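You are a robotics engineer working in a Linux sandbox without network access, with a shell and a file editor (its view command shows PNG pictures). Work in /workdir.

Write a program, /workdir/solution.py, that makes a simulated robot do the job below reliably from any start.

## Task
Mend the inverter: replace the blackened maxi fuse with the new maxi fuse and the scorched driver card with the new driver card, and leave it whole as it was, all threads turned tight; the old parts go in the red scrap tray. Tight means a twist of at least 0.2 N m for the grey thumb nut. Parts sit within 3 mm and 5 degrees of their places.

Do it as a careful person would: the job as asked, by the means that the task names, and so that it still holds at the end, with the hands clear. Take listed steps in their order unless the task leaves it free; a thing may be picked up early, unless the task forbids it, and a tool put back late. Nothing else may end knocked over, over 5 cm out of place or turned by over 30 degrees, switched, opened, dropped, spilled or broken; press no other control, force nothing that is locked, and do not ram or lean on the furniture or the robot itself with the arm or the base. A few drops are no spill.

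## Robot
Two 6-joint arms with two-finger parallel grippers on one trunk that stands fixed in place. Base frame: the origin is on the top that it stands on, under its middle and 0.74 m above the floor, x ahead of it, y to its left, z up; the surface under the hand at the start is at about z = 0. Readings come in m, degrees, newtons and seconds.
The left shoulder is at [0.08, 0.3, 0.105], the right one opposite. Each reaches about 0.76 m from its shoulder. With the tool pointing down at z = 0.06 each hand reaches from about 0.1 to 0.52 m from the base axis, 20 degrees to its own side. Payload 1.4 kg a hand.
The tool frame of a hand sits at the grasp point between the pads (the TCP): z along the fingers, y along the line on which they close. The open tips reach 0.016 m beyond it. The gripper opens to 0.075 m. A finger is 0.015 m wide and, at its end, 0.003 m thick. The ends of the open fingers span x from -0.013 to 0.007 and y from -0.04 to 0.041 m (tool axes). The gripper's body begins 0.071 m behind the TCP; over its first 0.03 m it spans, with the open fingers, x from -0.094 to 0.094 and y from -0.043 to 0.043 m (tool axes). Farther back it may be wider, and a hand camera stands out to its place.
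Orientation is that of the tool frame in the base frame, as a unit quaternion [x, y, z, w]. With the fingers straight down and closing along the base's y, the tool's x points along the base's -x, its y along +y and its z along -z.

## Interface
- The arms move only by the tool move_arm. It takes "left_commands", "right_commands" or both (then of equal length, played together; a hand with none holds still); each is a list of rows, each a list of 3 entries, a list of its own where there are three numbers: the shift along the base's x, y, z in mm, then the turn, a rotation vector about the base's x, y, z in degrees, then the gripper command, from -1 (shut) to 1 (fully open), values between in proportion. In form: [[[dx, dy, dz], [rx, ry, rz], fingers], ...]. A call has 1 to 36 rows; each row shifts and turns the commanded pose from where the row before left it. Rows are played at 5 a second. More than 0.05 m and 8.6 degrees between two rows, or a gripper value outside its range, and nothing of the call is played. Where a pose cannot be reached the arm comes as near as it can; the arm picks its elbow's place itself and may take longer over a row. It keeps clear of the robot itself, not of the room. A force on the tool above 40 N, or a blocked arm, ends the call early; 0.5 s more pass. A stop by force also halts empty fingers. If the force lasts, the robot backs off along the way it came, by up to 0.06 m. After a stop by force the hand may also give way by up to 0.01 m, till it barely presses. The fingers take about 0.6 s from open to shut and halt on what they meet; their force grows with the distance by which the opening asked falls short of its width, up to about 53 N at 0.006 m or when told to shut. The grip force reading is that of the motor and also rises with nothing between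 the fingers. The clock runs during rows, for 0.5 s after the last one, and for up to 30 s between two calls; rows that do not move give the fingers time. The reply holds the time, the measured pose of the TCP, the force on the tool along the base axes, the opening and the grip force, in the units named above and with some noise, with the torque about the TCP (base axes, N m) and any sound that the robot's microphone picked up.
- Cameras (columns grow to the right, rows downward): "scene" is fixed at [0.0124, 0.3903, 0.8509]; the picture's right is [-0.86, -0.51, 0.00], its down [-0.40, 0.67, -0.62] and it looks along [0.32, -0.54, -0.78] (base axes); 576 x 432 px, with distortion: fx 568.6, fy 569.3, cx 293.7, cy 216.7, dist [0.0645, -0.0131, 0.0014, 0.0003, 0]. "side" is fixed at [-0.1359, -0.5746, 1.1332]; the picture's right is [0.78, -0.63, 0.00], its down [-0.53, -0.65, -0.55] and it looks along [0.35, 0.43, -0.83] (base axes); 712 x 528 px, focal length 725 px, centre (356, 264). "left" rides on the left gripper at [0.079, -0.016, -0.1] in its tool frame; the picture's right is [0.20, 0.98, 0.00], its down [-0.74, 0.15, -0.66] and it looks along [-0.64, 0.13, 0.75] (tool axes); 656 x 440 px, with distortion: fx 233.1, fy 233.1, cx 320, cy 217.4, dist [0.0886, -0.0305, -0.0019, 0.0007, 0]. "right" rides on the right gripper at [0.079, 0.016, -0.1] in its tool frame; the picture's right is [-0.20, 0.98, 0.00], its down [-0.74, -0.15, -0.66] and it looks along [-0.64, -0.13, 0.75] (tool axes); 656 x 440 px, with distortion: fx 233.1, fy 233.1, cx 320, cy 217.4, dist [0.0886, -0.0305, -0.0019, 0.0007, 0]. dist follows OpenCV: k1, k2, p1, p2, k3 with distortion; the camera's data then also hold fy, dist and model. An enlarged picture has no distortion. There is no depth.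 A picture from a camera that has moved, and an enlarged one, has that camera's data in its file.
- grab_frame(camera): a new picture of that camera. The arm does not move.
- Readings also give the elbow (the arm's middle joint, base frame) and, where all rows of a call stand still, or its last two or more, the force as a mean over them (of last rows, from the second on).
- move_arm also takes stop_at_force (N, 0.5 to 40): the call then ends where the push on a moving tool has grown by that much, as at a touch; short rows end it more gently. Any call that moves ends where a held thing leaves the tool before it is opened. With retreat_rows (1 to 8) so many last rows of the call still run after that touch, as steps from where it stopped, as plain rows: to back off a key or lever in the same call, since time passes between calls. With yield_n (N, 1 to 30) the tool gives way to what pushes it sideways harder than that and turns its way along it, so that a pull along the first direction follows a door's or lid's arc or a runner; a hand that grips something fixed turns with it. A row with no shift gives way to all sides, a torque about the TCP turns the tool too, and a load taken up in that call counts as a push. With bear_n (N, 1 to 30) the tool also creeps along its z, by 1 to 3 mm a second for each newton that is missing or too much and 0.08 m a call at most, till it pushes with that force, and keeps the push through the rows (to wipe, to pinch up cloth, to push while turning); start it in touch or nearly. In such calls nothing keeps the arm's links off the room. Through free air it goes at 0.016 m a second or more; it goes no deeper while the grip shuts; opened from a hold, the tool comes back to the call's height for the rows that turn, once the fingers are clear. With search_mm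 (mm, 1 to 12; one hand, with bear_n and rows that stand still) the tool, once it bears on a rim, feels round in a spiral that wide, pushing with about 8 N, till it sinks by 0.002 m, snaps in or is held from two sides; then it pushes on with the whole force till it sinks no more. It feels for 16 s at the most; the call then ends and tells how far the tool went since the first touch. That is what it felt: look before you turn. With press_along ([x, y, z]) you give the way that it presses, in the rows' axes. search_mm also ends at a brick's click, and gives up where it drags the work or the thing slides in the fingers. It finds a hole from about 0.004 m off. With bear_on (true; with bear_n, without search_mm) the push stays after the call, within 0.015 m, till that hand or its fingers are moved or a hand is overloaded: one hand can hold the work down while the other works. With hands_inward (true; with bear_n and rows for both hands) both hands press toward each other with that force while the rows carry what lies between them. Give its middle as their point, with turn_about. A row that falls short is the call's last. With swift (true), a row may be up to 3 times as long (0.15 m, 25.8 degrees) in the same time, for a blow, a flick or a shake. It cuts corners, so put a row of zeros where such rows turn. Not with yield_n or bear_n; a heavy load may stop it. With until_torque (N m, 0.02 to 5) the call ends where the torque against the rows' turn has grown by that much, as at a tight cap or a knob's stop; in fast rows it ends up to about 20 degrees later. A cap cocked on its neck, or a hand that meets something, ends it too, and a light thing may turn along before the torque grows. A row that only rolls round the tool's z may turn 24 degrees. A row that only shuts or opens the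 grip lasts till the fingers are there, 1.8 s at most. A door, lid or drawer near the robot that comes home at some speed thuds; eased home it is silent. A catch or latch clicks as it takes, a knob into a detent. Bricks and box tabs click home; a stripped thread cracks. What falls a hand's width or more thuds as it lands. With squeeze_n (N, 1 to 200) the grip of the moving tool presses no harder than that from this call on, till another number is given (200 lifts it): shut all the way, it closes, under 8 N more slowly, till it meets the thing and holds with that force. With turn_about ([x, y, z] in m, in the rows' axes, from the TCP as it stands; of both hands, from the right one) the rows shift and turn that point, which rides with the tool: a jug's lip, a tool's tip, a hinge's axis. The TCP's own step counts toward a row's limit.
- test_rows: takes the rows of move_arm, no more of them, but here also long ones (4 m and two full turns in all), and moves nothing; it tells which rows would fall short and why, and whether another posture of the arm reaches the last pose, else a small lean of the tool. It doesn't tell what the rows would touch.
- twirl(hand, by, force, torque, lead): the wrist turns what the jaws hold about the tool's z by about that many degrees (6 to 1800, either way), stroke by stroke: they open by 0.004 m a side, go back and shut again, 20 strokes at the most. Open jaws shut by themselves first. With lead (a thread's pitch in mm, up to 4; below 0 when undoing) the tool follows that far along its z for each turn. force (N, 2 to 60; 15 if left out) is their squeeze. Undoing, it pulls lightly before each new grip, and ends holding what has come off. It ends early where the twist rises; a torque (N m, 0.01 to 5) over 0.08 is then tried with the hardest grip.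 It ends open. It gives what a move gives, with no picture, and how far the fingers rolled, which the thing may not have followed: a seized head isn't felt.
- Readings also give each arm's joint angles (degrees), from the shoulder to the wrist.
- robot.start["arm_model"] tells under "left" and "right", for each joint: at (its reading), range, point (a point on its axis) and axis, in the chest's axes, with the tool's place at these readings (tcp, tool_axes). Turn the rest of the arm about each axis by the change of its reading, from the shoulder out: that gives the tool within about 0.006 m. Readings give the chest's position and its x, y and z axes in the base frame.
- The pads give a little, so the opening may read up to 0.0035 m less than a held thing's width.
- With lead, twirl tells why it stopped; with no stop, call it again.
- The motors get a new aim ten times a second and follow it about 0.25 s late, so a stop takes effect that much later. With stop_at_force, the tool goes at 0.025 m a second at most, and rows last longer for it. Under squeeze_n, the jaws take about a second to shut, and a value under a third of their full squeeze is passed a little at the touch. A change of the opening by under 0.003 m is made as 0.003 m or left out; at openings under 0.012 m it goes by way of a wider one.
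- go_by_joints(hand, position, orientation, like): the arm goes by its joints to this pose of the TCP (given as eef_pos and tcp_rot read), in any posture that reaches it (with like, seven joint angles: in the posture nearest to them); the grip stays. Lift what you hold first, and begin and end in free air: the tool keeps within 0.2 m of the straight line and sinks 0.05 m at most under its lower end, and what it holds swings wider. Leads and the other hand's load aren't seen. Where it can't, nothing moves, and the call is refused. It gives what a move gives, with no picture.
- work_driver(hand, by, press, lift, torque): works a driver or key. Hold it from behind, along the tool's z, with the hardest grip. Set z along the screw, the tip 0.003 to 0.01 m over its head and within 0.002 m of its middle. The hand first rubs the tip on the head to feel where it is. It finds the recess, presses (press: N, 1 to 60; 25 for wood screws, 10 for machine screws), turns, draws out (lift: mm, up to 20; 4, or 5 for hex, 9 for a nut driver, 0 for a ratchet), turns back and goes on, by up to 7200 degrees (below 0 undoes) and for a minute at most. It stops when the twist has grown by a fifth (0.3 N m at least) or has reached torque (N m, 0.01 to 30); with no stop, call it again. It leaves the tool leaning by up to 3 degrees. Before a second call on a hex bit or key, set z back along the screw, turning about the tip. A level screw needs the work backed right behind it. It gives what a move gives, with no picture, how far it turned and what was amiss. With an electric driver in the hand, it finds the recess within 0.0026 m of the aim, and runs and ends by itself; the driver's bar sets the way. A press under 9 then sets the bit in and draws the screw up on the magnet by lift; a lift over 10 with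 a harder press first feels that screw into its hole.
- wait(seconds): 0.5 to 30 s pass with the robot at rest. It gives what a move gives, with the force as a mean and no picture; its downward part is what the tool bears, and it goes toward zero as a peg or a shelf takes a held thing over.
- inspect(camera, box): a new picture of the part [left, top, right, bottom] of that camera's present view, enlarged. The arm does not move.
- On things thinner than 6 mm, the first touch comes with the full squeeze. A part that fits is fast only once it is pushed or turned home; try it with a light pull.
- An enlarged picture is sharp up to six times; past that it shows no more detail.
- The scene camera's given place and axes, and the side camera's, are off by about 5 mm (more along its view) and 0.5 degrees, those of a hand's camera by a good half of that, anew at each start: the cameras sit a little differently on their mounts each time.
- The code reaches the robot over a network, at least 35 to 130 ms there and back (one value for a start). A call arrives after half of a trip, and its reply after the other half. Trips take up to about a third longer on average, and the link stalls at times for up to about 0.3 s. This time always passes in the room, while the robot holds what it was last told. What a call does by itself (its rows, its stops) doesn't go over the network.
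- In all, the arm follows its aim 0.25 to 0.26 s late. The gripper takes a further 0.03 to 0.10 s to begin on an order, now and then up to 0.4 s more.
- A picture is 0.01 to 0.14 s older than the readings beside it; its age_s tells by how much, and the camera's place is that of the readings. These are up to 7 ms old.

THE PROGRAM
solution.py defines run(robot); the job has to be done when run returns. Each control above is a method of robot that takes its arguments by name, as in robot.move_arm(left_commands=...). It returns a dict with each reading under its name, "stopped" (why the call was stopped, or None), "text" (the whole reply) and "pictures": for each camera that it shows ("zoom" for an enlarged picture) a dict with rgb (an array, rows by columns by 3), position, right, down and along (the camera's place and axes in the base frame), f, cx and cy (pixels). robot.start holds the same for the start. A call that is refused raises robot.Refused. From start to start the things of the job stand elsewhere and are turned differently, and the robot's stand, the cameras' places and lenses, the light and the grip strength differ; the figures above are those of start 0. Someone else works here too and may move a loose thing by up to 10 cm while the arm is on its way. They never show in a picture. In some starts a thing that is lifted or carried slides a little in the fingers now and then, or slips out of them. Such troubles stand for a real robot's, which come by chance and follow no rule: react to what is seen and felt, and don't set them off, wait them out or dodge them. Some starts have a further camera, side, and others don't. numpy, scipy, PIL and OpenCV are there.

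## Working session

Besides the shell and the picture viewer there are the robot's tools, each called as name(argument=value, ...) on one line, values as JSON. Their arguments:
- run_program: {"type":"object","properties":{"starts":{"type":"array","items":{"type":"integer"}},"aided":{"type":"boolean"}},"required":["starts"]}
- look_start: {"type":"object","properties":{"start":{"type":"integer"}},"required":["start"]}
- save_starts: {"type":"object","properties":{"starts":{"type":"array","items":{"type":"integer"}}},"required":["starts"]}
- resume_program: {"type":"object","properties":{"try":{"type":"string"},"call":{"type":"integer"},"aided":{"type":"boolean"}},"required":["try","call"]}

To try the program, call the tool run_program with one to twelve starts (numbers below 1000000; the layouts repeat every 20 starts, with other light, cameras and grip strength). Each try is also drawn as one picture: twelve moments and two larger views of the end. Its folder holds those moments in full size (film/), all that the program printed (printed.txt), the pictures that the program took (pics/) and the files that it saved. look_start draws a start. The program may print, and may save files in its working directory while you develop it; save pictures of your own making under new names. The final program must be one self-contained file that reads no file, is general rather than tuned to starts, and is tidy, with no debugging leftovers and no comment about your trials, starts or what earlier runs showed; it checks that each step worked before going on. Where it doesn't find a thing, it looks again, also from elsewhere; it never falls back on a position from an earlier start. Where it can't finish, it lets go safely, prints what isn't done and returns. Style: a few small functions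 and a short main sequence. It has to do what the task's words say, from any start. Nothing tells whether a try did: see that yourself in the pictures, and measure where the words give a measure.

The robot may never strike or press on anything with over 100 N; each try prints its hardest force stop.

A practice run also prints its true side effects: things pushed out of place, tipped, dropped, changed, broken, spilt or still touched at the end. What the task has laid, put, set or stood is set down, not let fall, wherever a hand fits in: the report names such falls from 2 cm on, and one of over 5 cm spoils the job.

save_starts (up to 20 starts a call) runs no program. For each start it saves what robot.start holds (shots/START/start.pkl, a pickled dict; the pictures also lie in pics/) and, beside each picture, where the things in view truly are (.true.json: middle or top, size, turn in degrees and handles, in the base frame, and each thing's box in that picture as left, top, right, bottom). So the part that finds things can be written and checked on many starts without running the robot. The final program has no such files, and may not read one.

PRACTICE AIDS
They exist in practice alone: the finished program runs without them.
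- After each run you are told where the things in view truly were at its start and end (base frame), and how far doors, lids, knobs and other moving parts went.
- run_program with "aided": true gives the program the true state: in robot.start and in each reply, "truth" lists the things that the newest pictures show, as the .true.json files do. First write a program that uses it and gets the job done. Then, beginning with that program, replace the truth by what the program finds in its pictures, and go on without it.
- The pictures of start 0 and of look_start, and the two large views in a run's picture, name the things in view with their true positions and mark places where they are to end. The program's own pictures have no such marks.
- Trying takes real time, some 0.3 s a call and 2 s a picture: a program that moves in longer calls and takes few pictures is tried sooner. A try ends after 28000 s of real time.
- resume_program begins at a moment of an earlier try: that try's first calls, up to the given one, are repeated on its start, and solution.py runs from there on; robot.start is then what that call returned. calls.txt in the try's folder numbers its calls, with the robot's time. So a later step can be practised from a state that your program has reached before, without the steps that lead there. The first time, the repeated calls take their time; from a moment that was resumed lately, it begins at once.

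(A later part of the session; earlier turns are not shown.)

```bash
cd /workdir && sed -n 1,440p dev/job.py
```

```text
ROOM = [box((0, 0), (900, 900), -7), box((50, 0), (162, 382), 2),
        Solid(np.array([(x, y, z) for x, z in ((222, 0), (415, 0), (415, 265)) for y in (-260, 260)])),
        box((0, -770), (900, 100), 900), Solid(block(200, 200, 900, 250) + (235, 625, 0))]
FIXTURES = ([box((x, y), half, 22) for x in (-62, 177) for y, half in ((-165, (9, 19)), (-240, (5, 25)))]
            + [box((138, 245), (35, 50), 12), box((0, 5), (63, 104), 32), box((27, 0), (22, 75), 52)]
            + [box(pin, (4, 4), 72) for pin in PINS])
PILLARS = [box(stud, (4, 4), 87) for stud in STUDS]
LEANS = (15, 0, 30, 40, -15, -28)
PARKING = {COVER: (-12, 245, 82), GUARD: (138, 245, 28)}


def obstacles(*apart):
    return [thing for thing in ROOM + FIXTURES + PILLARS + [thing for thing in THINGS if not thing.lost] if thing not in apart]


def descent(hand, frame):
    """A pose, and those on the way down to it."""
    return [frame] + [hand.eased(shifted(frame, Z * up)) for up in np.arange(SAFE - frame[2, 3], 5, -28)]

# ---------------------------------------------------------------- looking


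def withdraw(hand):
    """Park an arm beside its end of the board."""
    foot = hand.placed[:3, 3]
    aside = max(0, hand.side * foot[1] + (440 if hand.side > 0 else 285))
    place = foot + (max(205 ** 2 - aside ** 2, 70 ** 2) ** .5, -hand.side * aside, 45)
    if norm(hand.place - place) > 40:
        hand.travel(tool(place, hand.bearing(place), 10))


def screens(thing, eye):
    """The blocks of other things that lie next to a thing or hide some of it."""
    points = apply(thing.frame, thing.wires[::5, :3])
    return [apply(other.frame, solid.points) for other in THINGS if other is not thing and not other.lost
            for solid in other.body + other.trim if norm(other.place - thing.place) < 80
            or solid.hides(apply(inv(other.frame), points), apply(inv(other.frame), eye)).any()]


def see(hand, thing, spread, tries=8):
    """Look closely for a thing near the pose that it is thought to have, and correct that pose."""
    picture = hand.zoom(thing.place, (.5 * norm(thing.size) + 2.5 * max(spread[:3])) * (2 if thing in NUTS else 1))
    fingers = hand.fingers(hand.true())
    if hand.other.load is thing:
        fingers += hand.other.fingers(thing.frame @ inv(hand.other.held))
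    fingers += screens(thing, picture.frame[:3, 3])
    frame, score = thing.track(picture, thing.frame, spread, fingers, tries)
    if score < .5 and tries:
        frame, score = max((frame, score), thing.track(picture, thing.frame, 2 * np.array(spread), fingers, 24), key=lambda found: found[1])
    if score > .3:
        thing.frame = frame
        if hand.load is thing:
            hand.held = inv(hand.true()) @ frame
    return score > .3


def hidden(hand, frame, place, *apart):
    """Whether something stands between a place and the camera of a hand at a pose."""
    way = np.linspace(place + 10 * Z, (frame @ hand.mount)[:3, 3], 24)
    return any(thing.distance(way).min() < 6 for thing in (COVER, *NUTS, *FIXTURES[5:7]) if thing in obstacles(*apart))


def hover(hand, place, thing=None):
    """Look down on a place, with the board in view if that can be; whether the hand has room to do so."""
    toward = heading(np.array([110, np.clip(place[1], -250, 250), 0]) - place)
    least = place[2] + max(70, norm(thing.size) * .7) if thing and not hand.load else SAFE
    back = pose(X * max(0, norm(thing.size) - 70) / 4) if thing else pose()
    outward, options = turn(Z * hand.bearing(place)) @ X, []
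    for yaw, height, out in itertools.product(hand.bearing(place) + np.arange(-100, 101, 20), (least, least + 30, max(least, SAFE) + 20), (0, 50)):
        frame = hand.eased(tool((*(place + out * outward)[:2], height), yaw) @ back)
        cost = abs(wrap(yaw - toward)) / 30 + height / 25 + out / 10 + 8 * hidden(hand, frame, place, thing)
        options.append((cost, 75, descent(hand, frame)))
    if hand.best(options, obstacles(hand.load), 20)[0] is None:
        return False
    withdraw(hand.other)
    if not hand.load:
        hand.opening(75)
    hand.travel(hand.choose(options, obstacles(hand.load), 20)[1][0])
    hand.locate()
    return True


def look_at(hands, place, thing=None):
    """Hover over a place with the nearer hand, or with the other if it is hardly farther; returns the hand that does."""
    distances = [norm(place - hand.placed[:3, 3]) for hand in hands]
    for distance, hand in sorted(zip(distances, hands), key=lambda entry: entry[0]):
        if distance < min(distances) + 220 and hover(hand, place, thing):
            return hand


def fixed_pictures(robot):
    for name in ('scene', 'side'):
        if name in robot.start['pictures']:
            data = robot.grab_frame(camera=name)['pictures'][name]
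            yield Picture(data, white_balance(data['rgb'], (1.015, 1, .95)))


def views(hands, near):
    """Pictures of the table: from the hands as they are, from the fixed cameras, and from the hands round a place."""
    for hand in sorted(hands, key=lambda hand: norm(hand.place - near)):
        yield hand.picture()
    for hand in hands:
        withdraw(hand)
    for picture in fixed_pictures(hands[0].robot):
        picture.frame = hands[0].base @ picture.frame
        yield picture
    for place in sorted(itertools.product((-230, -100, 30, 150), range(-360, 361, 120), [60]), key=lambda place: norm(place - near))[:10]:
        hand = look_at(hands, np.array(place, float))
        if hand:
            yield hand.picture()


def sightings(hands, thing):
    """Places where a thing may lie: under where it was last, then wherever a patch of its colour and size shows."""
    near, area, level = thing.place, np.prod(np.sort(thing.size)[1:]), thing.height + 6
    if near[2] > 0:
        yield np.r_[near[:2], apply(thing.seat, thing.middle)[2] if thing.over_seat else ground(near) + thing.height]
    for picture in views(hands, near):
        places = [thing.resting(picture, picture.project(np.r_[rim.mean(0), level]), thing.tilts[0])
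                  for rim in patches(picture, thing.colour(picture), level) if .2 < cv2.contourArea(rim) / area < 2.5]
        yield from sorted((place for place in places if -385 < place[0] < 225 and norm(place - near) < (280 if near[2] > 0 else 500)),
                          key=lambda place: norm(place - near))[:3]


def mistaken(thing, place):
    """Whether another nut lies at a place where a nut is looked for."""
    return thing in NUTS and any(norm((nut.place - place)[:2]) < 18 for nut in NUTS if nut is not thing and not nut.lost)


def look_alikes(thing):
    """The blocks of other things that may be taken for a thing."""
    blocks = [(other, solid) for other in THINGS if other.colour is thing.colour and other is not thing for solid in other.body]
    return [apply(other.frame, solid.points) for other, solid in blocks + [(COVER, *COVER.trim)] * (thing in NUTS) if not other.lost]


def make_out(hands, thing, place):
    """Look at a place from close by; whether the thing lies there or next to it."""
    for _ in range(2):
        hand = look_at(hands, place, thing)
        if not hand:
            break
        picture, fingers = hand.zoom(place, .5 * norm(thing.size) + 22), hand.fingers(hand.true()) + look_alikes(thing)
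        frame, score = thing.lying(picture, place, fingers)
        if norm((place - thing.seat[:3, 3])[:2]) < 30:
            frame, score = max((frame, score), thing.track(picture, thing.seat, [8, 8, 8, 4, 4, 6], fingers, 16), key=lambda entry: entry[1])
        place, expected = apply(frame, thing.middle), place
        if score < .25 or mistaken(thing, place):
            break
        if score > .45 and norm(place - expected) < 15 + norm(thing.size) / 10:
            thing.frame, thing.lost = frame, False
            return True
    return False


def find(hand, thing):
    """Find how a thing lies, if that is not known."""
    hands, tried = (hand, hand.other), []
    for place in sightings(hands, thing) if thing.lost else ():
        if all(norm((place - other)[:2]) > 20 for other in tried) and not mistaken(thing, place):
            tried.append(place)
            if make_out(hands, thing, place) or len(tried) > 12:
                break
    if thing.lost:
        thing.upset = True
        raise Failed(f'the {thing.name} is not to be seen')

# ---------------------------------------------------------------- taking and setting down


def close_on(hand, thing, width, opening=0):
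    hand.jaws(opening)
    if abs(hand.width - width + .8) > 2.5:
        raise Failed(f'the fingers have missed the {thing.name}')
    hand.load, hand.held, hand.span, thing.lost = thing, inv(hand.true()) @ thing.frame, hand.width, False


def release(hand, by=18):
    hand.load = None
    hand.jaws(hand.width + by)


def come_down(hand, grip, over=18):
    hand.glide(shifted(grip, Z * over))
    hand.settle(shifted(grip, Z * over), 1, 1.2)
    hand.glide(grip, 5)


def reach_for(hand, thing, grip, opening, unseen):
    """Bring the open fingers round a thing, after looking from close by that it is still there, unless it may go unseen."""
    hand.opening(opening)
    hand.travel(shifted(grip, 30 * Z))
    hand.locate()
    before, middle = thing.frame, thing.place
    if not (unseen or see(hand, thing, np.r_[abs(before[:3, :3].T) @ (5, 5, 2), 3, 3, 3])) or norm(thing.place - middle) > 15:
        return False
    yaw = angles(thing.frame[:3, :3] @ before[:3, :3].T)[2] * (thing not in NUTS)
    come_down(hand, pose(thing.place, turn(Z * yaw)) @ shifted(grip, -middle))
    return True


def take(hand, thing, grips):
    """Grip a loose thing. grips(hand, thing) gives the ways to do so, as (cost, opening, poses, width)."""
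    def blind(grip):
        return hidden(hand, shifted(grip, 30 * Z), thing.place, thing)

    for again in range(3):
        if hand.load is not thing:
            find(hand, thing)
            withdraw(hand.other)
            options = [(cost + 3 * blind(frames[0]), opening, frames, width) for cost, opening, frames, width in grips(hand, thing)]
            opening, (grip, *_), width = hand.choose(options, obstacles(thing), 6)
            thing.lost = True
            if reach_for(hand, thing, grip, opening, again and blind(grip)):
                close_on(hand, thing, width)
    if hand.load is not thing:
        raise Failed(f'the {thing.name} does not stay in its place')


def carry(hand, frame, over):
    """Carry the load to a height over a pose, then look where the hand is and how the load sits in it."""
    height = max(SAFE, 105 + hand.place[2] - hand.load.lowest(hand.load.frame))
    hand.travel(shifted(frame, Z * over) @ inv(hand.held), height)
    hand.locate()
    return see(hand, hand.load, [3, 3, 3, 3, 3, 3])


def set_down(hand, frame):
    """Set the load down so that it touches what it would touch at a pose."""
    thing = hand.load
    carry(hand, frame, 16)
    target = hand.eased(frame @ inv(hand.held))
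    target = shifted(target, Z * (thing.lowest(frame) - thing.lowest(target @ hand.held)))
    hand.settle(shifted(target, Z * 16), 2, 2)
    hand.glide(shifted(target, -Z * 3), 4)
    thing.frame = shifted(frame, (thing.place - apply(frame, thing.middle)) * (X + Y))
    thing.lost = thing.upset = thing in NUTS and slant(frame) > 14
    release(hand)
    hand.rise(SAFE)


def take_somehow(hand, thing, grips):
    """Lift a loose thing, with the other hand if that one holds it or can take it better; returns the hand that has it."""
    def merit(hand):
        return hand.best(grips(hand, thing), obstacles(thing), 6)[1]

    holder = hand.other if hand.other.load else hand
    if not holder.load:
        find(hand, thing)
        if merit(hand) < 0:
            withdraw(hand)
            holder = max(hand, hand.other, key=merit)
        take(holder, thing, grips)
        holder.glide(shifted(holder.true(), 30 * Z), 6)
    return holder


def pick_up(hand, thing, grips, suits, better_place):
    """Get a loose thing into a hand in a grip that suits; if it lies badly for that, it is first laid in a better place."""
    for _ in range(5):
        holder = take_somehow(hand, thing, grips)
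        if holder is hand and suits(hand):
            return
        set_down(holder, better_place(holder, hand))
    raise Failed(f'the {thing.name} cannot be taken the right way')

# ---------------------------------------------------------------- the nuts


def on_knob(top, yaw):
    """The tool's pose on a nut. Its lean puts the wrist right above the nut."""
    return tool(top - 5 * Z, yaw, 15) @ pose(-8 * Z)


def headings(hand, top):
    """The headings, from least to greatest, through which the hand can turn a nut."""
    def reach(sense):
        return list(itertools.takewhile(lambda yaw: hand.room(on_knob(top, yaw)) > 4, hand.bearing(top) + sense * np.arange(0, 130, 2)))[-1]
    return reach(-1), reach(1)


def stroke(hand, top, start, end, grip=on_knob(0 * Z, 0)):
    return [hand.joints(pose(top, turn(Z * yaw)) @ grip) for yaw in np.linspace(start, end, int(abs(end - start) / 21) + 2)[1:]]


def nearest(hands, place):
    hand = min(hands, key=lambda hand: norm(place - hand.placed[:3, 3]))
    withdraw(hand.other)
    return hand


def comes_free(hand):
    """Pull lightly, and again till what the fingers hold either comes along or holds back."""
    start = hand.true()
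    for force in (5, 6, 7, 8, 9):
        hand.push(force * Z)
        risen, pull = hand.place[2] - start[2, 3], -hand.force[2]
        if risen > 11 or pull > (5.5 if risen < 3 else 10):
            break
    free = risen > 6 and pull < 9 and hand.squeeze > 8
    hand.let_up()
    if risen > 3 and not free:
        hand.glide(start, 3)
    return free


def askew(held):
    """How far the axis of a nut, at a pose in the tool's frame, is from the one that it is turned about."""
    return slant(on_knob(0 * Z, 0) @ held)


def ready_to_turn(hand):
    return askew(hand.held) < 11


def by_knob(hand, nut):
    """Ways to grip a loose nut; the cheapest hold it as it is turned."""
    knob = apply(nut.frame, -5 * Z)
    knob[2] = max(knob[2], nut.lowest(nut.frame) + 10.5)
    for turned, pitch in itertools.product(range(-105, 106, 15), LEANS):
        grip = tool(knob, hand.bearing(knob) + turned, pitch) @ pose(-8 * Z)
        if abs(grip[:3, 1] @ nut.frame[:3, 2]) < .17:
            yield abs(turned) / 30 + min(askew(inv(grip) @ nut.frame), 40 + abs(pitch - 40)) / 4, 44, descent(hand, grip), 25.8


def nut_place(hand, taker):
    """A pose to put the held nut down at: in the taker's reach, as upright and as near its mark as can be."""
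    nut, options = hand.load, []
    around = obstacles(nut, *ROOM[:2])
    reserved = [box(PARKING[thing], thing.size[:2] / 2 + 25, 60) for thing in PARKING]
    for x, y in itertools.product((118, 150, 90, -92, -150), range(-364, 365, 28)):
        top = np.array((x, y, ground((x, y)) + 17))
        retake = [(0, 44, [on_knob(top, taker.bearing(top))])]
        if min(thing.distance(top) for thing in around + reserved) > 30 and taker.best(retake, around)[1] > 4:
            for turned, pitch in itertools.product((0, -45, 45, -90, 90), LEANS):
                frame = tool(top, hand.bearing(top) + turned, pitch) @ hand.held
                frame = shifted(frame, np.r_[(top - apply(frame, nut.middle))[:2], ground(top) - nut.lowest(frame)])
                grip = frame @ inv(hand.held)
                if hand.shape(grip, 46)[:, 2].min() > ground(top):
                    cost = norm(top - (118, nut.seat[1, 3], 25)) / 25 + abs(turned) / 15 + slant(frame) / 2
                    options.append((cost, 46, [grip], frame))
    return hand.choose(options, around, 12)[-1]


def round_nut(hand, top, yaw):
    """Bring the open fingers round a nut that is on its stud."""
    hand.opening(58)
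    hand.travel(on_knob(top + 40 * Z, hand.bearing(top)))
    hand.locate()
    hand.swing(on_knob(top + 24 * Z, yaw))
    hand.locate()
    come_down(hand, on_knob(top, yaw), 24)
    hand.settle(on_knob(top, yaw), 1.8, 2.5)


def wind_back(hand, top, yaw):
    """Take the fingers round a nut to a new heading, wide open and a little raised so that they catch on nothing."""
    hand.jaws(58)
    now = hand.bearing(top) + wrap(heading(hand.true()[:3, 1]) - 90 - hand.bearing(top))
    hand.follow(stroke(hand, top + 4 * Z, now, yaw), swift=True)
    if norm(hand.place - on_knob(top, yaw)[:3, 3]) > 18:
        raise Failed('a finger has caught on a nut')
    hand.settle(on_knob(top, yaw), 1.8, 2.5)


def grip_knob(hand, nut, opening):
    hand.jaws(opening)
    if not 24 < hand.width < 28:
        nut.lost = True
        raise Failed('the fingers have missed a nut')


def unscrew(hand, nut):
    """Turn a nut off its stud, and keep hold of it."""
    top = np.r_[nut.seat[:2, 3], min(nut.frame[2, 3], 103.5)]
    first, last = headings(hand, top)
    round_nut(hand, top, first)
    for _ in range(20):
        grip_knob(hand, nut, 21)
        top[2] = min(top[2] + (last - first) / 360, 103.5)
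        hand.follow(stroke(hand, top, first, last), swift=True)
        nut.frame = pose(top)
        if top[2] > 102 and comes_free(hand):
            nut.frame = hand.true() @ inv(on_knob(0 * Z, 0))
            close_on(hand, nut, 25.8, 20)
            hand.rise(SAFE)
            return
        wind_back(hand, top, first)
    raise Failed('a nut does not come off')


def take_off(hands, nut):
    hand = nearest(hands, nut.seat[:3, 3])
    find(hand, nut)
    if nut.over_seat and not hand.load:
        unscrew(hand, nut)
    pick_up(hand, nut, by_knob, ready_to_turn, nut_place)
    set_down(hand, nut_place(hand, hand))


def start_thread(hand, nut):
    """Put the held nut on its stud and turn it till the thread holds it."""
    top = nut.seat[:3, 3] + 7 * Z
    first, last = headings(hand, top)
    hand.held = inv(hand.true()) @ pose(nut.frame[:3, 3], (hand.true() @ inv(on_knob(0 * Z, 0)))[:3, :3])
    carry(hand, pose(top, turn(Z * hand.bearing(top))), 20)
    grip = shifted(on_knob(0 * Z, 0), -(on_knob(0 * Z, 0) @ hand.held)[:3, 3])
    for offset in ((0, 0, 0), (0, 0, 0), (2, 0, 0), (-2, 0, 0), (0, 2, 0), (0, -2, 0)):
        hand.rise(top[2] + 15)
        above = pose(top + offset + 8 * Z, turn(Z * last)) @ grip
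        hand.swing(shifted(above, 6 * Z))
        hand.locate()
        hand.glide(above, 4)
        hand.settle(above, .6, 1)
        hand.glide(shifted(above, -9 * Z), 2)
        hand.push(-4 * Z)
        hand.follow(stroke(hand, top + offset, last, first, grip), -4 * Z)
        hand.let_up()
        if not comes_free(hand):
            hand.load, nut.frame = None, pose(top - Z)
            return
    raise Failed('a nut does not take its thread')


def nip_up(hand, nut, top, yaw):
    """Turn a nut on by small steps, with the hardest grip; whether it is tight."""
    grip_knob(hand, nut, 20)
    twists = []
    for step in range(10):
        hand.follow(stroke(hand, top, yaw - 2.5 * step, yaw - 2.5 * (step + 1)))
        show(hand, f'twist {hand.torque[2]:.2f}')
        twists.append(hand.torque[2])
        if step > 2 and not .2 < twists[-1] < .62:
            break
    hand.let_up()
    hand.jaws(44)
    return max(twists) > .44 and twists[-1] > .28


def tighten(hand, nut):
```

```bash
cd /workdir && sed -n 440,870p dev/job.py
```

```text
def tighten(hand, nut):
    """Run a nut down with a grip that slips once it seats, and then turn it tight."""
    top, seats = np.r_[nut.seat[:2, 3], nut.frame[2, 3]], False
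    first, last = headings(hand, top)
    if hand.place[2] > top[2] + 20:
        round_nut(hand, top, last)
    else:
        wind_back(hand, top, last)
    for _ in range(24):
        if seats and nip_up(hand, nut, top, last):
            hand.rise(SAFE)
            return
        grip_knob(hand, nut, 23)
        top[2] = max(top[2] - (last - first) / 360, nut.seat[2, 3])
        hand.follow(stroke(hand, top, last - 10 * seats, first), swift=True)
        show(hand, f'twist {hand.torque[2]:.2f}')
        nut.frame, seats = pose(top), hand.torque[2] > .17 or top[2] == nut.seat[2, 3]
        wind_back(hand, top, last)
    raise Failed('a nut does not come tight')


def screw_on(hands, nut):
    hand = nearest(hands, nut.seat[:3, 3])
    if hand.load or nut.lost or not nut.over_seat:
        find(hand, nut)
        if nut.over_seat:
            take(hand, nut, by_knob)
        else:
            pick_up(hand, nut, by_knob, ready_to_turn, nut_place)
        if not nut.over_seat or comes_free(hand):
            start_thread(hand, nut)
        release(hand, 19)
    tighten(hand, nut)
    if nut.frame[2, 3] > nut.seat[2, 3] + 2:
        unscrew(hand, nut)
        raise Failed('a nut has jammed before it was down')

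# ---------------------------------------------------------------- the cover and the guard


def by_handle(hand, thing):
    """Ways to grip the cover or the guard so that it reaches its parking place; the cheapest reach its seat too."""
    width, depth = (16, 0) if thing is COVER else (13.5, 7.5)
    for yaw, pitch in itertools.product((-90, 90), range(-20, 41, 5)):
        grip, cost = tool(Z * depth, yaw, pitch), abs(pitch - 12) / 10
        frames = descent(hand, thing.frame @ grip) + descent(hand, pose(PARKING[thing]) @ grip)
        high = shifted(thing.seat, 68 * Z) @ grip
        lean = norm(untwist(inv(high) @ hand.eased(high)))
        yield cost + lean / 2, width + 20, frames + [thing.seat @ grip, hand.eased(high)], width
        yield cost + 12, width + 20, frames, width


def above(hand, frame, height):
    """The tool's pose that has the middle of the load's underside at a height over where it is at a pose."""
    target, underside = hand.eased(shifted(frame, Z * height) @ inv(hand.held)), 2 * hand.load.middle
    return shifted(target, apply(frame, underside) + Z * height - apply(target @ hand.held, underside))


def lift(hand, thing):
    if hand.load is not thing:
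        take(hand, thing, by_handle)
        hand.locate()
        see(hand, thing, [2, 2, 2, 1, 1, 1], 2)
        hand.glide(above(hand, thing.frame, 68 if thing is COVER else 45), 5)


def lift_off(hand, thing):
    lift(hand, thing)
    set_down(hand, pose(PARKING[thing]))


def put_back(hand, thing):
    lift(hand, thing)
    if hand.room(thing.seat @ inv(hand.held)) < 0:
        lift_off(hand, thing)
        lift(hand, thing)
    height = 66 if thing is COVER else 22
    carry(hand, thing.seat, height)
    hand.settle(above(hand, thing.seat, height), 1, .7)
    for offset in ((0, 0, 0), (0, 0, 0), (2, 0, 0), (-2, 0, 0), (0, 2, 0), (0, -2, 0)):
        hand.glide(shifted(thing.seat, Z * 13) @ inv(hand.held), 5)
        hand.locate()
        see(hand, thing, [2, 2, 2, 1, 1, 1], 2)
        target = shifted(thing.seat, offset) @ inv(hand.held)
        hand.settle(shifted(target, Z * 13), .5, .5)
        hand.glide(shifted(target, -2 * Z), 2)
        hand.push(-5 * Z)
        show(hand, f'on {untwist(inv(thing.seat) @ thing.frame)}')
        if thing.frame[2, 3] < thing.seat[2, 3] + 2.5:
            hand.let_up()
            release(hand)
            hand.rise(SAFE + 10)
            return
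    raise Failed(f'the {thing.name} does not go on')

# ---------------------------------------------------------------- the old parts


def upright(hand, pitch):
    """The tool's pose on the faces of a standing part, in the part's frame."""
    return tool(-6 * Z, 90 * hand.side, pitch) @ pose(-8 * Z)


def from_own_side(hand, grip, opening):
    """Bring the open fingers round something in the chassis, keeping to the hand's own side of it."""
    hand.opening(opening)
    hand.travel(tool((grip[0, 3], grip[1, 3] - 70 * hand.side, SAFE), 90 * hand.side, 8))
    hand.locate()
    hand.glide(shifted(grip, Z * (SAFE - 15 - grip[2, 3])))
    hand.locate()
    come_down(hand, grip, 32)
    hand.settle(grip, 1.2, 2)


def hold_down(hand, keep_off):
    """Grip the stud on the hand's own side, and press the chassis against the board and its stops."""
    stud = np.array((-51, -86 * hand.side, 73))
    holds = [(abs(pitch - 45) / 10, 26, [tool(stud, 90 * hand.side, pitch) @ pose(-8 * Z)]) for pitch in range(25, 61, 5)]
    opening, (grip,) = hand.choose(holds, obstacles(*PILLARS) + keep_off, 25)
    from_own_side(hand, grip, opening)
    hand.jaws(0)
    if not 2 < hand.width < 12:
        raise Failed('the fingers have missed the stud')


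def pull_out(hand, part):
    """Pull a part from its socket while the other hand holds the chassis."""
    holder, opening = hand.other, part.size[0] + 15
    grip = part.seat @ upright(hand, 12 if part is OLD_FUSE else 40)
    way = Z + (apply(grip, -TOOL) - grip[:3, 3]) / norm(TOOL)
    way, links = way / way[2], hand.joints(grip)
    sprung = hand.true(links + hand.strain(links, 23 * way))
    withdraw(hand)
    hold_down(holder, hand.solids(grip, opening) + hand.solids(sprung, opening))
    from_own_side(hand, grip, opening)
    close_on(hand, part, part.size[0] - .4)
    holder.push(np.array((0, 17 * holder.side, -20)))
    for force in range(19, 36, 4):
        hand.push(force * way)
        if part.frame[2, 3] > part.seat[2, 3] + 12 and abs(hand.force[2]) < 10:
            break
    else:
        hand.relax()
        release(hand)
        part.frame = part.seat
    holder.relax()
    holder.jaws(26)
    hand.rise(105)
    holder.glide(holder.true() @ pose(-40 * Z))
    withdraw(holder)
    if not hand.load:
        raise Failed(f'the {part.name} does not come out')


def tray_places(hand):
    """Ways to lay the load in the tray; the cheapest leave it lying low, beside what is there already."""
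    part = hand.load
    for along, turned, pitch, lean in itertools.product((-26, 26), range(-90, 91, 30), (10, 30, 50), (0, -30, 30)):
        spot = apply(TRAY.frame, along * X)
        frame = hand.eased(tool((*spot[:2], 45), hand.bearing(spot) + turned, pitch) @ pose(rotation=turn(X * lean))) @ hand.held
        frame = shifted(frame, np.r_[(spot - apply(frame, part.middle))[:2], 12 - part.lowest(frame)])
        taken = any(norm((other.place - spot)[:2]) < 25 for other in (OLD_FUSE, OLD_CARD) if other is not part)
        grip = frame @ inv(hand.held)
        yield apply(frame, part.middle)[2] / 3 + abs(turned) / 90 + 5 * taken, hand.width + 18, descent(hand, grip), frame


def discard(hand):
    part = hand.load
    TRAY.lost = TRAY.lost or not (hover(hand, TRAY.place) and see(hand, TRAY, [6, 6, 3, 1, 1, 6]))
    find(hand, TRAY)
    withdraw(hand.other)
    walls = [Solid(apply(TRAY.frame, block(*half, 0, -25) + side * np.array(middle)))
             for half, middle in (((3, 45), (63, 0, 0)), ((65, 3), (0, 43, 0))) for side in (-1, 1)]
    set_down(hand, hand.choose(tray_places(hand), obstacles(TRAY, OLD_FUSE, OLD_CARD) + walls)[-1])
    part.frame = part.laid((*part.place[:2], 12 + part.height), 0, part.tilts[0])
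    hover(hand, TRAY.place + 50 * Z)
    picture = hand.zoom(TRAY.place, 85)
    floor = apply(TRAY.frame, np.stack(np.broadcast_arrays(np.arange(-58, 59)[:, None], np.arange(-38, 39), -12), -1))
    covered = sample(np.float32(~TRAY.colour(picture)), picture.project(floor))[norm(floor - part.place, axis=2) < 45].sum()
    show(hand, f'covered {covered:.0f}')
    if covered < .35 * part.size[1] * part.size[2]:
        part.lost = True
        raise Failed(f'the {part.name} is not in the tray')


def scrap(hand, part):
    find(hand, part)
    if part.seated:
        pull_out(hand, part)
    if hand.load or hand.other.load or TRAY.distance(np.r_[part.place[:2], 20]) > -3:
        discard(take_somehow(hand, part, pinches))

# ---------------------------------------------------------------- the new parts


def pinches(hand, part, lie=None):
    """Ways to pinch a lying part. The cheapest take its width and leave its top ahead and free, as it is handed over."""
    lie, width = part.frame if lie is None else lie, part.size[1]

    def way(spot, sunk, yaw, pitch):
        return descent(hand, tool(apply(lie, spot) - sunk * Z, heading(lie[:3, 2]) + yaw, pitch) @ pose((-3.5, 0, -16)))

    spots, length, sunk = ((17, 12, 6), 33.5, 3.5) if part in (FUSE, OLD_FUSE) else ((7,), 9, 1)
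    for yaw, (rank, down), pitch in itertools.product((0, 180), enumerate(spots), (35, 26, 15, 0, -12, -22)):
        cost, frames = (35 - pitch) / 15 if yaw == rank == 0 and pitch > 20 else 2 + abs(pitch) / 50, way(-down * Z, 3.5, yaw, pitch)
        for play in (14, 9):
            yield cost + rank / 2 + (14 - play) / 8, width + play, frames, width - .4
    for yaw, aside, pitch in itertools.product((90, -90, 70, -70, 110, -110), (-8.3, 8.3), (20, 0, -15, -30)):
        yield 4 + abs(abs(yaw) - 90) / 10 + abs(pitch) / 50, length + 14, way((0, aside, -length / 2), sunk, yaw, pitch), length


def by_faces(giver):
    """Grips on the faces of a pinched part, in the part's frame, each with its gap to the fingers that pinch it."""
    part, pinching = giver.load, [Solid(points) for points in giver.fingers(giver.true())]
    for pitch, aside in itertools.product(range(12, 37, 6), (0, -1.5, -3)):
        grip = shifted(upright(giver.other, pitch), (0, (30 - pitch) / 5 + aside, 2.5))
        edges = np.vstack([Solid(points).wires(2)[:, :3] for points in giver.fingers(part.frame @ grip, part.size[0] + 18)])
        yield grip, pitch, min(solid.distance(edges).min() for solid in pinching)


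def ready_to_pass(hand):
    """Whether the pinched part's top points ahead and leaves the other hand's fingers room."""
    if hand.load is FUSE and hand.held[2, 0] > 0:
        hand.held = hand.held @ pose(rotation=turn(Z * 180))
        hand.bring_load()
    return hand.held[0, 2] < -.75 and any(gap > 1.5 for *_, gap in by_faces(hand))


def part_place(hand, taker):
    """A pose to lay the held part down at, from which the taker can pinch it the right way."""
    part, options, good = hand.load, [], 0
    tilt = min(part.tilts + [-tilt for tilt in part.tilts], key=lambda tilt: abs(np.sin(np.radians(tilt)) + part.frame[2, 0]))
    for x, y in sorted(itertools.product(range(-110, 141, 25), range(-210, 181, 30)), key=norm):
        spot = apply(hand.base, (220 + x, y - 160, 0))
        spot[2] = ground(spot) + part.height
        if good < 12 and abs(spot[0] + 122) > 35 and min(thing.distance(spot) for thing in obstacles(part, *ROOM)) > 38:
            for turned in range(-105, 106, 15):
                lie = part.laid(spot, taker.bearing(spot) + turned + 180 * (tilt < 0), tilt)
                frames = descent(hand, shifted(lie @ inv(hand.held), 3 * Z))
                if min(map(hand.room, frames)) > 3 and hand.clearance(frames[0], hand.width + 18, obstacles(part)) > 0:
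                    merit = taker.best(itertools.islice(pinches(taker, part, lie), 0, 4, 2), obstacles(part), 6)[1]
                    good += merit > 4
                    cramped = max(0, 210 - norm((spot - taker.placed[:3, 3])[:2])) / 25
                    options.append((norm([x, y]) / 100 + abs(turned) / 100 + cramped - max(merit, -3), hand.width + 18, frames, lie))
    return hand.choose(options, obstacles(part), 7)[-1]


def hand_over(giver, taker):
    """Pass a part from a pinch by its width to a grip by its faces."""
    part = giver.load
    pitch = 30 + np.degrees(np.arcsin(giver.held[2, 2]))
    meetings = [(out / 10, 50, [giver.eased(giver.base @ tool((175 + out, -50 - aside, 120), 100, pitch))])
                for out, aside in ((0, 0), (25, 10), (50, 25), (70, 40))]
    giver.travel(giver.choose(meetings, obstacles(part), 15)[1][0])
    see(giver, part, [3, 1, 3, 1, 6, 1], 4)
    opening = part.size[0] + 18
    options = [(pitch / 12 - min(gap, 5), opening, [part.frame @ shifted(grip, back * Z) for back in (0, 60)], grip)
               for grip, pitch, gap in by_faces(giver)]
    grip = taker.choose(options, obstacles(part))[-1]
    taker.opening(opening)
    taker.travel(part.frame @ shifted(grip, 60 * Z), 170)
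    for back, spread, tries in ((60, 10, 30), (26, 4, 10), (16, 2, 4), (0, 2, 4)):
        taker.glide(part.frame @ shifted(grip, back * Z), max(4, back / 4))
        if not see(taker, part, [spread] * 3 + [spread / 5] * 3, tries):
            raise Failed(f'the {part.name} is not seen in the other hand')
        if back < 20:
            taker.settle(part.frame @ shifted(grip, back * Z), 1, 1.5)
    close_on(taker, part, part.size[0] - .4)
    release(giver)
    giver.glide(giver.true() @ pose(-50 * Z))
    withdraw(giver)
    see(taker, part, [3, 4, 4, 4, 3, 3], 24)


def over_socket(hand, part, offset):
    """Bring the held part's tip onto the mouth of its socket."""
    socket = SOCKETS[part]
    depth = socket.seat[2, 3] - part.lowest(part.seat)
    hand.glide(shifted(part.seat, Z * (depth + 7)) @ inv(hand.held), 5)
    socket.frame = socket.seat
    see(hand, socket, [2, 2, .4, .3, .3, 1], 0)
    target = shifted(socket.frame @ inv(socket.seat) @ part.seat, offset) @ inv(hand.held)
    hand.settle(shifted(target, Z * (depth + 7)), .5, .8)
    hand.glide(shifted(target, Z * depth), 2)


def press_in(hand, part):
    """Press the held part down, harder and harder while it sinks into its socket; whether it has snapped in."""
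    for force in (6, 11, 16, 21, 26, 30):
        hand.push(-force * Z)
        show(hand, f'in {untwist(inv(part.seat) @ part.frame)} {truth(hand.robot, part.name[4:])}')
        snapped = 'snap' in hand.reply['text']
        if snapped or force > 6 and part.lowest(part.frame) > SOCKETS[part].frame[2, 3] - 2.5:
            break
    if snapped:
        hand.push(-20 * Z)
    hand.let_up()
    return snapped


def plug(hand, part):
    """Push the held part home in its socket, and try it with a light pull."""
    carry(hand, part.seat, 30)
    for x, y in 2 * ((-.5, 1.2), (-1.2, 1.2), (-.5, .2), (-1, 2.2), (.3, 1.2)):
        over_socket(hand, part, (x, y, 0))
        show(hand, f'at {untwist(inv(SOCKETS[part].frame @ inv(SOCKETS[part].seat) @ part.seat) @ part.frame)} {truth(hand.robot, part.name[4:])}')
        snapped = press_in(hand, part)
        see(hand, part, [2, 2, 2, 2, 1, 1])
        ray, sunk = apply(part.frame, -30 * Z) - (hand.true() @ hand.mount)[:3, 3], SOCKETS[part].frame[2, 3] - part.lowest(part.frame)
        if abs(sunk) < 3 and not snapped:
            hand.held = inv(hand.true()) @ shifted(part.frame, ray * sunk / ray[2])
        elif not comes_free(hand):
            if not snapped:
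                press_in(hand, part)
            release(hand, 10)
            part.frame = part.seat
            hand.rise(SAFE)
            return
    raise Failed(f'the {part.name} does not go in')


def fit_new(left, right, part):
    if left.load is not part or abs(left.held[1, 0]) < .8:
        pick_up(right, part, pinches, ready_to_pass, part_place)
        hand_over(right, left)
    plug(left, part)

# ---------------------------------------------------------------- the start


def get_ready(hands):
    """Find the board, and calibrate each hand's camera and joints on it."""
    board, count = max(map(find_board, fixed_pictures(hands[0].robot)), key=lambda found: found[1])
    if count < 80:
        raise Failed('the board is not to be seen')
    for hand in hands:
        hand.placed = inv(board) @ hand.foot
    for hand, y in zip(hands, (260, -470)):
        for x, yaw in ((-20, 0), (30, 30), (-50, -30), (60, -30)):
            hand.travel(tool((x, y, 135), yaw))
            if hand.calibrate():
                break
        hand.opening(75)
        for x, yaw in ((0, 10), (40, 30), (60, -20)):
            hand.swing(tool((x, -240 * hand.side, 150), yaw * hand.side))
            hand.balance()
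            if hand.locate():
                break
        else:
            raise Failed(f'the {hand.name} camera does not show the board')


def survey(hand):
    for thing in (TRAY, FUSE, CARD):
        find(hand, thing)


def recover(hand):
    """Bring a hand back into free air after a step has failed."""
    hand.relax()
    if not hand.load and hand.squeeze > 5:
        hand.jaws(hand.width + 14)
    hand.rise(SAFE)


def attempt(hands, step, *arguments):
    """Do a step, and again from where things stand if it fails; whether it worked."""
    for _ in range(6):
        try:
            step(*arguments)
            return True
        except Failed as trouble:
            print(f'Trouble: {trouble}.')
            for hand in sorted(hands, key=lambda hand: -hand.place[2]):
                with contextlib.suppress(Failed):
                    recover(hand)
    return False


def plan(left, right):
    for thing in (TRAY, FUSE, CARD):
        thing.frame, thing.lost = pose((-60, -220, -99)), True
    return [('find the board', get_ready, (left, right)),
            ('look round', survey, right),
            *[('take a nut off', take_off, (left, right), nut) for nut in NUTS],
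            ('take the cover off', lift_off, left, COVER),
            ('take the guard off', lift_off, left, GUARD),
            ('scrap the old fuse', scrap, left, OLD_FUSE),
            ('fit the new fuse', fit_new, left, right, FUSE),
            ('scrap the old card', scrap, right, OLD_CARD),
            ('fit the new card', fit_new, left, right, CARD),
            ('put the guard back', put_back, left, GUARD),
            ('put the cover back', put_back, left, COVER),
            *[('screw a nut on', screw_on, (left, right), nut) for nut in NUTS]]


def spare_places(hand):
    """Ways to lay the load, as it is held, on a free part of the table."""
    thing = hand.load
    for x, y, turned in itertools.product(range(-260, 170, 40), range(-440, 441, 40), (-90, 0, 90)):
        spot = np.array((x, y, 30.))
        frame = tool(spot, hand.bearing(spot) + turned, 15) @ hand.held
        frame = shifted(frame, Z * (ground(spot) - thing.lowest(frame)))
        if min(other.distance(apply(frame, thing.middle)) for other in obstacles(thing, *ROOM)) > norm(thing.size) / 2:
            yield norm(spot - hand.place) / 100, hand.width + 18, descent(hand, frame @ inv(hand.held)), frame


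def finish(hand):
    """Lay down what a hand still holds, and park it."""
    with contextlib.suppress(Failed):
        if hand.load:
            set_down(hand, hand.choose(spare_places(hand), obstacles(hand.load))[-1])
        withdraw(hand)


def run(robot):
    left, right = Hand(robot, 'left'), Hand(robot, 'right')
    left.other, right.other = right, left
    steps = plan(left, right)
    while steps and attempt((left, right), *steps[0][1:]):
        steps.pop(0)
    finish(left)
    finish(right)
    print('Not done: ' + ', '.join(step[0] for step in steps) + '.' if steps else 'The inverter is mended.')
```

```bash
cd /workdir && export PYTHONPATH=$PYTHONPATH:/workdir/dev && cat dev/ed.py && cat /tmp/nuttest.py && cat dev/r_drop.py && cat dev/drop.py && cat dev/dbg.py dev/r.py
```

```text
C,T,J='/workdir/dev/core.py','/workdir/dev/things.py','/workdir/dev/job.py'
def sub(f,a,b,n=1):
    s=open(f).read(); assert s.count(a)>=1,(f,a); assert n==0 or s.count(a)==n,(f,a,s.count(a)); open(f,'w').write(s.replace(a,b))
def func(f,name,new):
    """Replace a top-level function."""
    import re
    s=open(f).read(); m=re.search(r'^def %s\(.*?(?=\n\n\n|\n\n# ---|\Z)'%name,s,re.S|re.M); assert m,name
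    open(f,'w').write(s[:m.start()]+new.strip('\n')+s[m.end():])
from ns import *
import time
np.set_printoptions(precision=0,suppress=True,linewidth=220)
D=pickle.load(open('/tmp/nutset.pkl','rb')); ims={}; G=sys.modules['sim'].__dict__
mode=sys.argv[1]
for k,x in enumerate(D):
    real=norm((x['c']-x['near'])[:2])<30 and not (norm(abs(x['c'][:2])-(51,86))<3)
    if real!=(mode=='real') or (mode!='real' and k%3): continue
    p=case(x); th=THINGS[x['e']['seen'][0]]; th.upset=True; G['DEBUG'].clear(); t0=time.time(); h=x['e']['hands'][x['e']['kw']['camera']]
    f,s=th.lying(p,x['near'],fingers_of(h)+look_alikes(th)); m=apply(f,-8.5*Z); c,tilt,_=min(x['all'],key=lambda t:norm(t[0]-m)); dbg=G['DEBUG']
    best=lambda tl:max([d for d in dbg if d[0]==tl],key=lambda d:d[2]-2*d[3],default=(0,0,0,0))
    if mode=='real' or s>.3: print(k,'true',x['tilt'],'found %.0f score %.2f'%(slant(f),s),'err',m-x['c'] if real else m-c,'| up %.2f %.3f lean %.2f %.3f'%(*best(0)[2:],*best(46)[2:]),'%.1fs'%(time.time()-t0))
    im=overlay(th,p,f); cv2.putText(im,f"{k} t{x['tilt']} {s:.2f} f{slant(f):.0f}",(5,30),0,1,(255,255,0),2); ims[k]=im
pickle.dump(ims,open(f'/tmp/ims_{mode}.pkl','wb'))

def run(robot):
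    A = '*'
    with_drops(robot, {
        0: {2: (A, 0), 7: (A, 0), 8: (A, .7), 9: ('r', 0), 14: (A, 0)},
        1: {3: (A, .5), 6: (A, 0), 10: (A, .7), 11: ('r', 0), 15: (A, .5)},
        2: {4: (A, .8), 9: ('l', .3), 10: (A, .5), 12: (A, .4), 16: (A, 0)},
        3: {5: (A, 0), 8: (A, .6), 11: ('l', .3), 12: (A, 0), 17: (A, .9)},
        5: {2: (A, .8), 10: (A, 0), 9: ('r', .7), 13: (A, .3), 14: (A, .6)},
        8: {3: (A, 0), 8: (A, .8), 11: ('r', .7), 15: (A, 0), 13: (A, 0)},
        19: {4: (A, 0), 7: (A, .7), 8: (A, 0), 9: ('r', .3), 16: (A, .3)},
        4: {5: (A, .6), 6: (A, .8), 10: (A, .9), 11: ('r', .3), 17: (A, 0)},
        7: {2: (A, .4), 7: (A, 0), 9: ('l', 0), 10: (A, .6), 14: (A, 0)},
        12: {3: (A, .9), 6: (A, 0), 8: (A, .5), 11: ('l', 0), 16: (A, 0)},
        14: {4: (A, .5), 9: ('r', 0), 11: ('r', 0), 12: (A, 0), 15: (A, 0)},
        17: {5: (A, .9), 9: ('r', .9), 11: ('l', .7), 12: (A, .9), 17: (A, .3)}})

# ---- development only: let go of the load on purpose, to practise finding it again
PRINTS = {0: [0.0124, 0.3903, 0.8509], 1: [0.005, 0.4706, 0.7976], 2: [0.0318, 0.0422, 1.0188], 3: [-0.0465, 0.8337, 0.6577], 4: [0.0953, -0.0694, 1.0636], 5: [-0.168, -0.4548, 0.8219], 6: [0.0138, -0.2207, 0.9964], 7: [0.5344, -0.3851, 0.906], 8: [-0.2513, -0.4419, 0.7782], 9: [0.0945, 0.0847, 1.0934], 10: [-0.0065, -0.2588, 1.2859], 11: [-0.0048, -0.382, 0.8508], 12: [-0.0422, 0.4444, 0.7996], 13: [-0.3795, 0.5558, 1.0564], 14: [-0.1575, 0.5312, 0.7679], 15: [-0.1314, -0.4414, 0.793], 16: [-0.1042, 0.3926, 0.8261], 17: [-0.1375, 0.3897, 0.8557], 18: [-0.1207, -0.4808, 0.78], 19: [-0.0738, 0.4846, 0.8482]}
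EVENTS = {}
def letgo(h):
    rows = [[[0, 0, 0], [0, 0, 0], min(1, h.span / 37.5 - 1 + .45)]] * 4 + [[[0, 0, 0], [0, 0, 0], -1]] * 5
    say('DROP', JOB['step'], h.robot.n, h.load.name, h.load.place.round())
    h.read(h.robot.move_arm(**{h.name + '_commands': rows})); h.play([])
_travel = Hand.travel
def travel(h, frame, height=SAFE):
    ev = EVENTS.get(JOB.get('step'))
    if h.load and ev and ev[0] in ('*', h.name[0]):
        del EVENTS[JOB['step']]
        if ev[1] == 0:
            if h.load not in PARKING: h.rise(min(height, h.place[2] + 30))
        else:
            h.rise(height); a = h.true(); p = a[:3, 3] + ev[1] * (frame[:3, 3] - a[:3, 3]); p[2] = max(a[2, 3], p[2])
            h.swing(pose(p, turn(ev[1] * angles(frame[:3, :3] @ a[:3, :3].T)) @ a[:3, :3]))
        letgo(h)
    _travel(h, frame, height)
Hand.travel = travel
def attempt(hands, step, *arguments):
    for _ in range(3):
        try:
            step(*arguments); return True
        except Failed as trouble:
            print(f'Trouble: {trouble}.')
            for hand in sorted(hands, key=lambda hand: -hand.place[2]):
                with contextlib.suppress(Failed): recover(hand)
    say('SKIP', JOB['step'])
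    for hand in hands:
        if hand.load: finish(hand)
    return JOB['step'] not in (0, 6, 7, 12, 13)
def with_drops(robot, table, **k):
    p = np.array(robot.start['pictures']['scene']['position']); i = min(PRINTS, key=lambda i: norm(p - PRINTS[i]))
    EVENTS.update(table[i]); develop(robot, **k)

# ---- development only
import pickle, time, builtins, traceback, glob
np.set_printoptions(precision=1, suppress=True, linewidth=220)
LOG = []; HANDS = {}; MARKS = {}; JOB = {}; DEPTH = [0]
TRACE = open('trace.txt', 'w', buffering=1)
def print(*a, **k):
    builtins.print(*a, file=TRACE, **k)
    if str(a[0]).startswith('Trouble'): builtins.print(JOB.get('step'), LOG[-1]['n'], *a)
def say(*a): builtins.print(*a); print(*a)
class Spy:
    def __init__(s, robot):
        s._r = robot; s.start = robot.start; s.Refused = robot.Refused; s.n = 0; s.tag = ''; s.last = robot.start
    def __getattr__(s, name):
        def call(**kw):
            try: r = getattr(s._r, name)(**kw)
            except s.Refused as ex: s.n += 1; print(s.n, 'REFUSED', name, str(ex)[:200]); raise
            s.n += 1
            if 'time' in r: s.last = r
            e = {k: v for k, v in r.items() if k != 'pictures'}
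            e['pics'] = {c: dict(p, rgb=cv2.imencode('.png', p['rgb'])[1].tobytes()) for c, p in r.get('pictures', {}).items()}
            e.update(call=name, kw=kw, n=s.n, tag=s.tag, hands={k: dict(true=h.true(), mount=h.mount, q=h.q, width=h.width, command=h.command, band=h.band, gains=h.gains) for k, h in HANDS.items()})
            x = [l for l in r.get('text', '').split('\n') if l and not l.startswith(('time', 'left_', 'right_', 'chest', 'stops so far', 'hardest')) and 'allow a turn' not in l]
            if x and name not in ('grab_frame', 'inspect'): print(s.n, '!!', name, ' | '.join(x)[:260])
            LOG.append(e)
            return r
        return call
def show(h, note='', target=None):
    T = h.true(); s = f'{h.robot.n} {note} {h.name[0]} p{T[:3,3]}'
    if target is not None: s += f' e{(T[:3,3]-target[:3,3])}{angles(T[:3,:3]@target[:3,:3].T)}'
    print(s, 'F', h.force, 'lag', h.command - h.q, 'w %.1f' % h.width, h.squeeze)
def thing(robot, name): return [t for t in robot.last.get('truth', []) if name in t['name']]
def truth(robot, name):
    name = {'fuse': 'new maxi', 'card': 'new driver'}.get(name, name)
    return [np.round(1000 * np.array(t.get('centre', t.get('top'))) - JOB['origin'], 1).tolist() + [t['yaw'], t.get('tilt')] for t in thing(robot, name)]
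def traced(cls, name, after):
    f = getattr(cls, name)
    def g(s, *a, **k):
        DEPTH[0] += 1
        try: r = f(s, *a, **k)
        finally: DEPTH[0] -= 1
        after(s, r, *a, **k); return r
    setattr(cls, name, g)
traced(Hand, '__init__', lambda h, r, *a: HANDS.update({h.name: h}))
traced(Hand, 'locate', lambda h, r: print(h.robot.n, 'fix', h.name[0], h.count, h.surprise))
traced(Hand, 'calibrate', lambda h, r: print(h.robot.n, 'cal', r, h.cal.round(2).tolist()))
traced(Hand, 'settle', lambda h, r, f, *a, **k: show(h, f'settle {r}', h.eased(f)))
traced(Hand, 'glide', lambda h, r, f, *a, **k: DEPTH[0] or show(h, 'glide', h.eased(f)))
traced(Hand, 'travel', lambda h, r, f, *a, **k: show(h, 'travel', h.eased(f)))
traced(Hand, 'push', lambda h, r, f, *a, **k: show(h, f'push {np.array(f)}'))
traced(Hand, 'jaws', lambda h, r, w: show(h, f'jaws {w:.0f}'))
traced(Hand, 'best', lambda h, r, *a, **k: setattr(h, 'gap', (r[1] + r[0][0], r[0][0]) if r[0] else (0, 0)))
traced(Hand, 'choose', lambda h, r, *a, **k: print('chose gap %.1f cost %.1f' % h.gap, r[0], 'yaw %.0f pitch %.0f' % (heading(r[1][0][:3, 1]) - 90, np.degrees(np.arcsin(-r[1][0][2, 0]))), r[1][0][:3, 3], r[2:] if len(r) > 2 and np.ndim(r[2]) < 2 else ''))
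def _seen(t, r, picture, f, *a, **k):
    if DEPTH[0]: return
    LOG[-1]['seen'] = ((THINGS + list(SOCKETS.values())).index(t), r[0], picture.frame, r[1], f); f = f if np.ndim(f) == 2 else pose(f)
    print(LOG[-1]['n'], 'seen', t.name, '%.2f' % r[1], untwist(r[0]), 'change', apply(r[0], t.middle) - apply(f, t.middle), angles(r[0][:3, :3] @ f[:3, :3].T))
traced(Thing, 'track', _seen); traced(Thing, 'lying', _seen)
def state():
    ix = lambda t: None if t is None else THINGS.index(t)
    return pickle.dumps(({k: {a: (ix(b) if a == 'load' else b) for a, b in h.__dict__.items() if a not in ('robot', 'lens', 'reply', 'other')} for k, h in HANDS.items()},
                         [{a: b for a, b in t.__dict__.items() if a in ('frame', 'lost')} for t in THINGS], JOB))
def mark(robot, label=''):
    MARKS[robot.n] = state(); print('==== mark', robot.n, label, 't=%.0f' % robot.last['time'])
def marked(name):
    f = globals()[name]
    def g(h, *a):
        JOB['time'] = h.robot.last['time']; mark(h.robot, name); return f(h, *a)
    globals()[name] = g
for _n in ('plug', 'hand_over', 'discard', 'start_thread', 'tighten'): marked(_n)
def dump(robot):
    MARKS[robot.n] = state(); pickle.dump(LOG, open('log.pkl', 'wb')); pickle.dump(MARKS, open('marks.pkl', 'wb'))
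def load_state(robot):
    """Find the mark that matches the resumed moment."""
    t = robot.start['time']; qs = {k: Hand(robot, k).q for k in ('left', 'right')}; found = []
    for d in sorted(glob.glob('/workdir/runs/*/marks.pkl'), reverse=True):
        for n, blob in pickle.load(open(d, 'rb')).items():
            try: hs, ths, job = pickle.loads(blob)
            except ValueError: continue
            if len(hs) == 2 and 'step' in job and job['step'] is not None and 'q' in hs['left']:
                found.append((max(abs(h['q'] - qs[k]).max() for k, h in hs.items()) + abs(job.get('time', 0) - t) / 20, d, n, hs, ths, job))
    miss, d, n, hs, ths, job = min(found, key=lambda f: f[0])
    say('resumed', d[14:], n, 'miss %.2f' % miss, 'time', t, job['time']); return n, hs, ths, job
def resume(robot):
    n, hs, ths, job = load_state(robot); robot.n = n; JOB.update(job)
    for k in hs:
        h = Hand.__new__(Hand); h.aim, h.barred, h.gains = [], [], np.ones(3); h.__dict__.update(hs[k]); h.robot = robot; HANDS[k] = h
        h.load = None if h.load is None else THINGS[h.load]
        h.lens = Picture(robot._r.grab_frame(camera=k)['pictures'][k]); robot.n += 1; h.read(robot.start)
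    HANDS['left'].other, HANDS['right'].other = HANDS['right'], HANDS['left']
    return ths
def develop(robot, last=99, extra=None):
    robot = Spy(robot)
    try:
        if robot.start['time'] > 1:
            robot.start = dict(robot.start); pics = {}
            for c in ('left', 'right', 'scene'): pics[c] = robot._r.grab_frame(camera=c)['pictures'][c]
            robot.start['pictures'] = pics
            ths = resume(robot); robot.n += 3; L, R = HANDS['left'], HANDS['right']; steps = plan(L, R)
            for t, d in zip(THINGS, ths): t.frame = d['frame']; t.lost = d.get('lost', False)
            if 'v' not in JOB: JOB['step'] += 1; JOB['v'] = 2
        else:
            L, R = Hand(robot, 'left'), Hand(robot, 'right'); L.other, R.other = R, L; steps = plan(L, R); JOB['step'] = 0; JOB['v'] = 2
        for k in range(JOB['step'], min(last, len(steps))):
            JOB['step'] = k; JOB['time'] = robot.last['time']; mark(robot, f'step {k} {steps[k][0]}')
            if not attempt((L, R), *steps[k][1:]): raise Failed('gave up')
            JOB['step'] = k + 1; o = inv(L.base)[:3, 3]; JOB['origin'] = np.array([np.round((o[0] - 25) / 50) * 50 + 25, np.round(o[1] / 50) * 50, 0])
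        JOB['time'] = robot.last['time']; mark(robot, 'end')
        if extra: extra(robot, L, R)
        elif last > 50: finish(L); finish(R)
        say('done', robot.n, robot.last['time'], 'cpu %.0f' % time.process_time())
    except Exception as ex:
        print(traceback.format_exc()); say('FAILED step', JOB.get('step'), 'call', robot.n, repr(ex)[:200])
    finally: JOB['time'] = robot.last['time']; dump(robot)
def run(robot): develop(robot)
```

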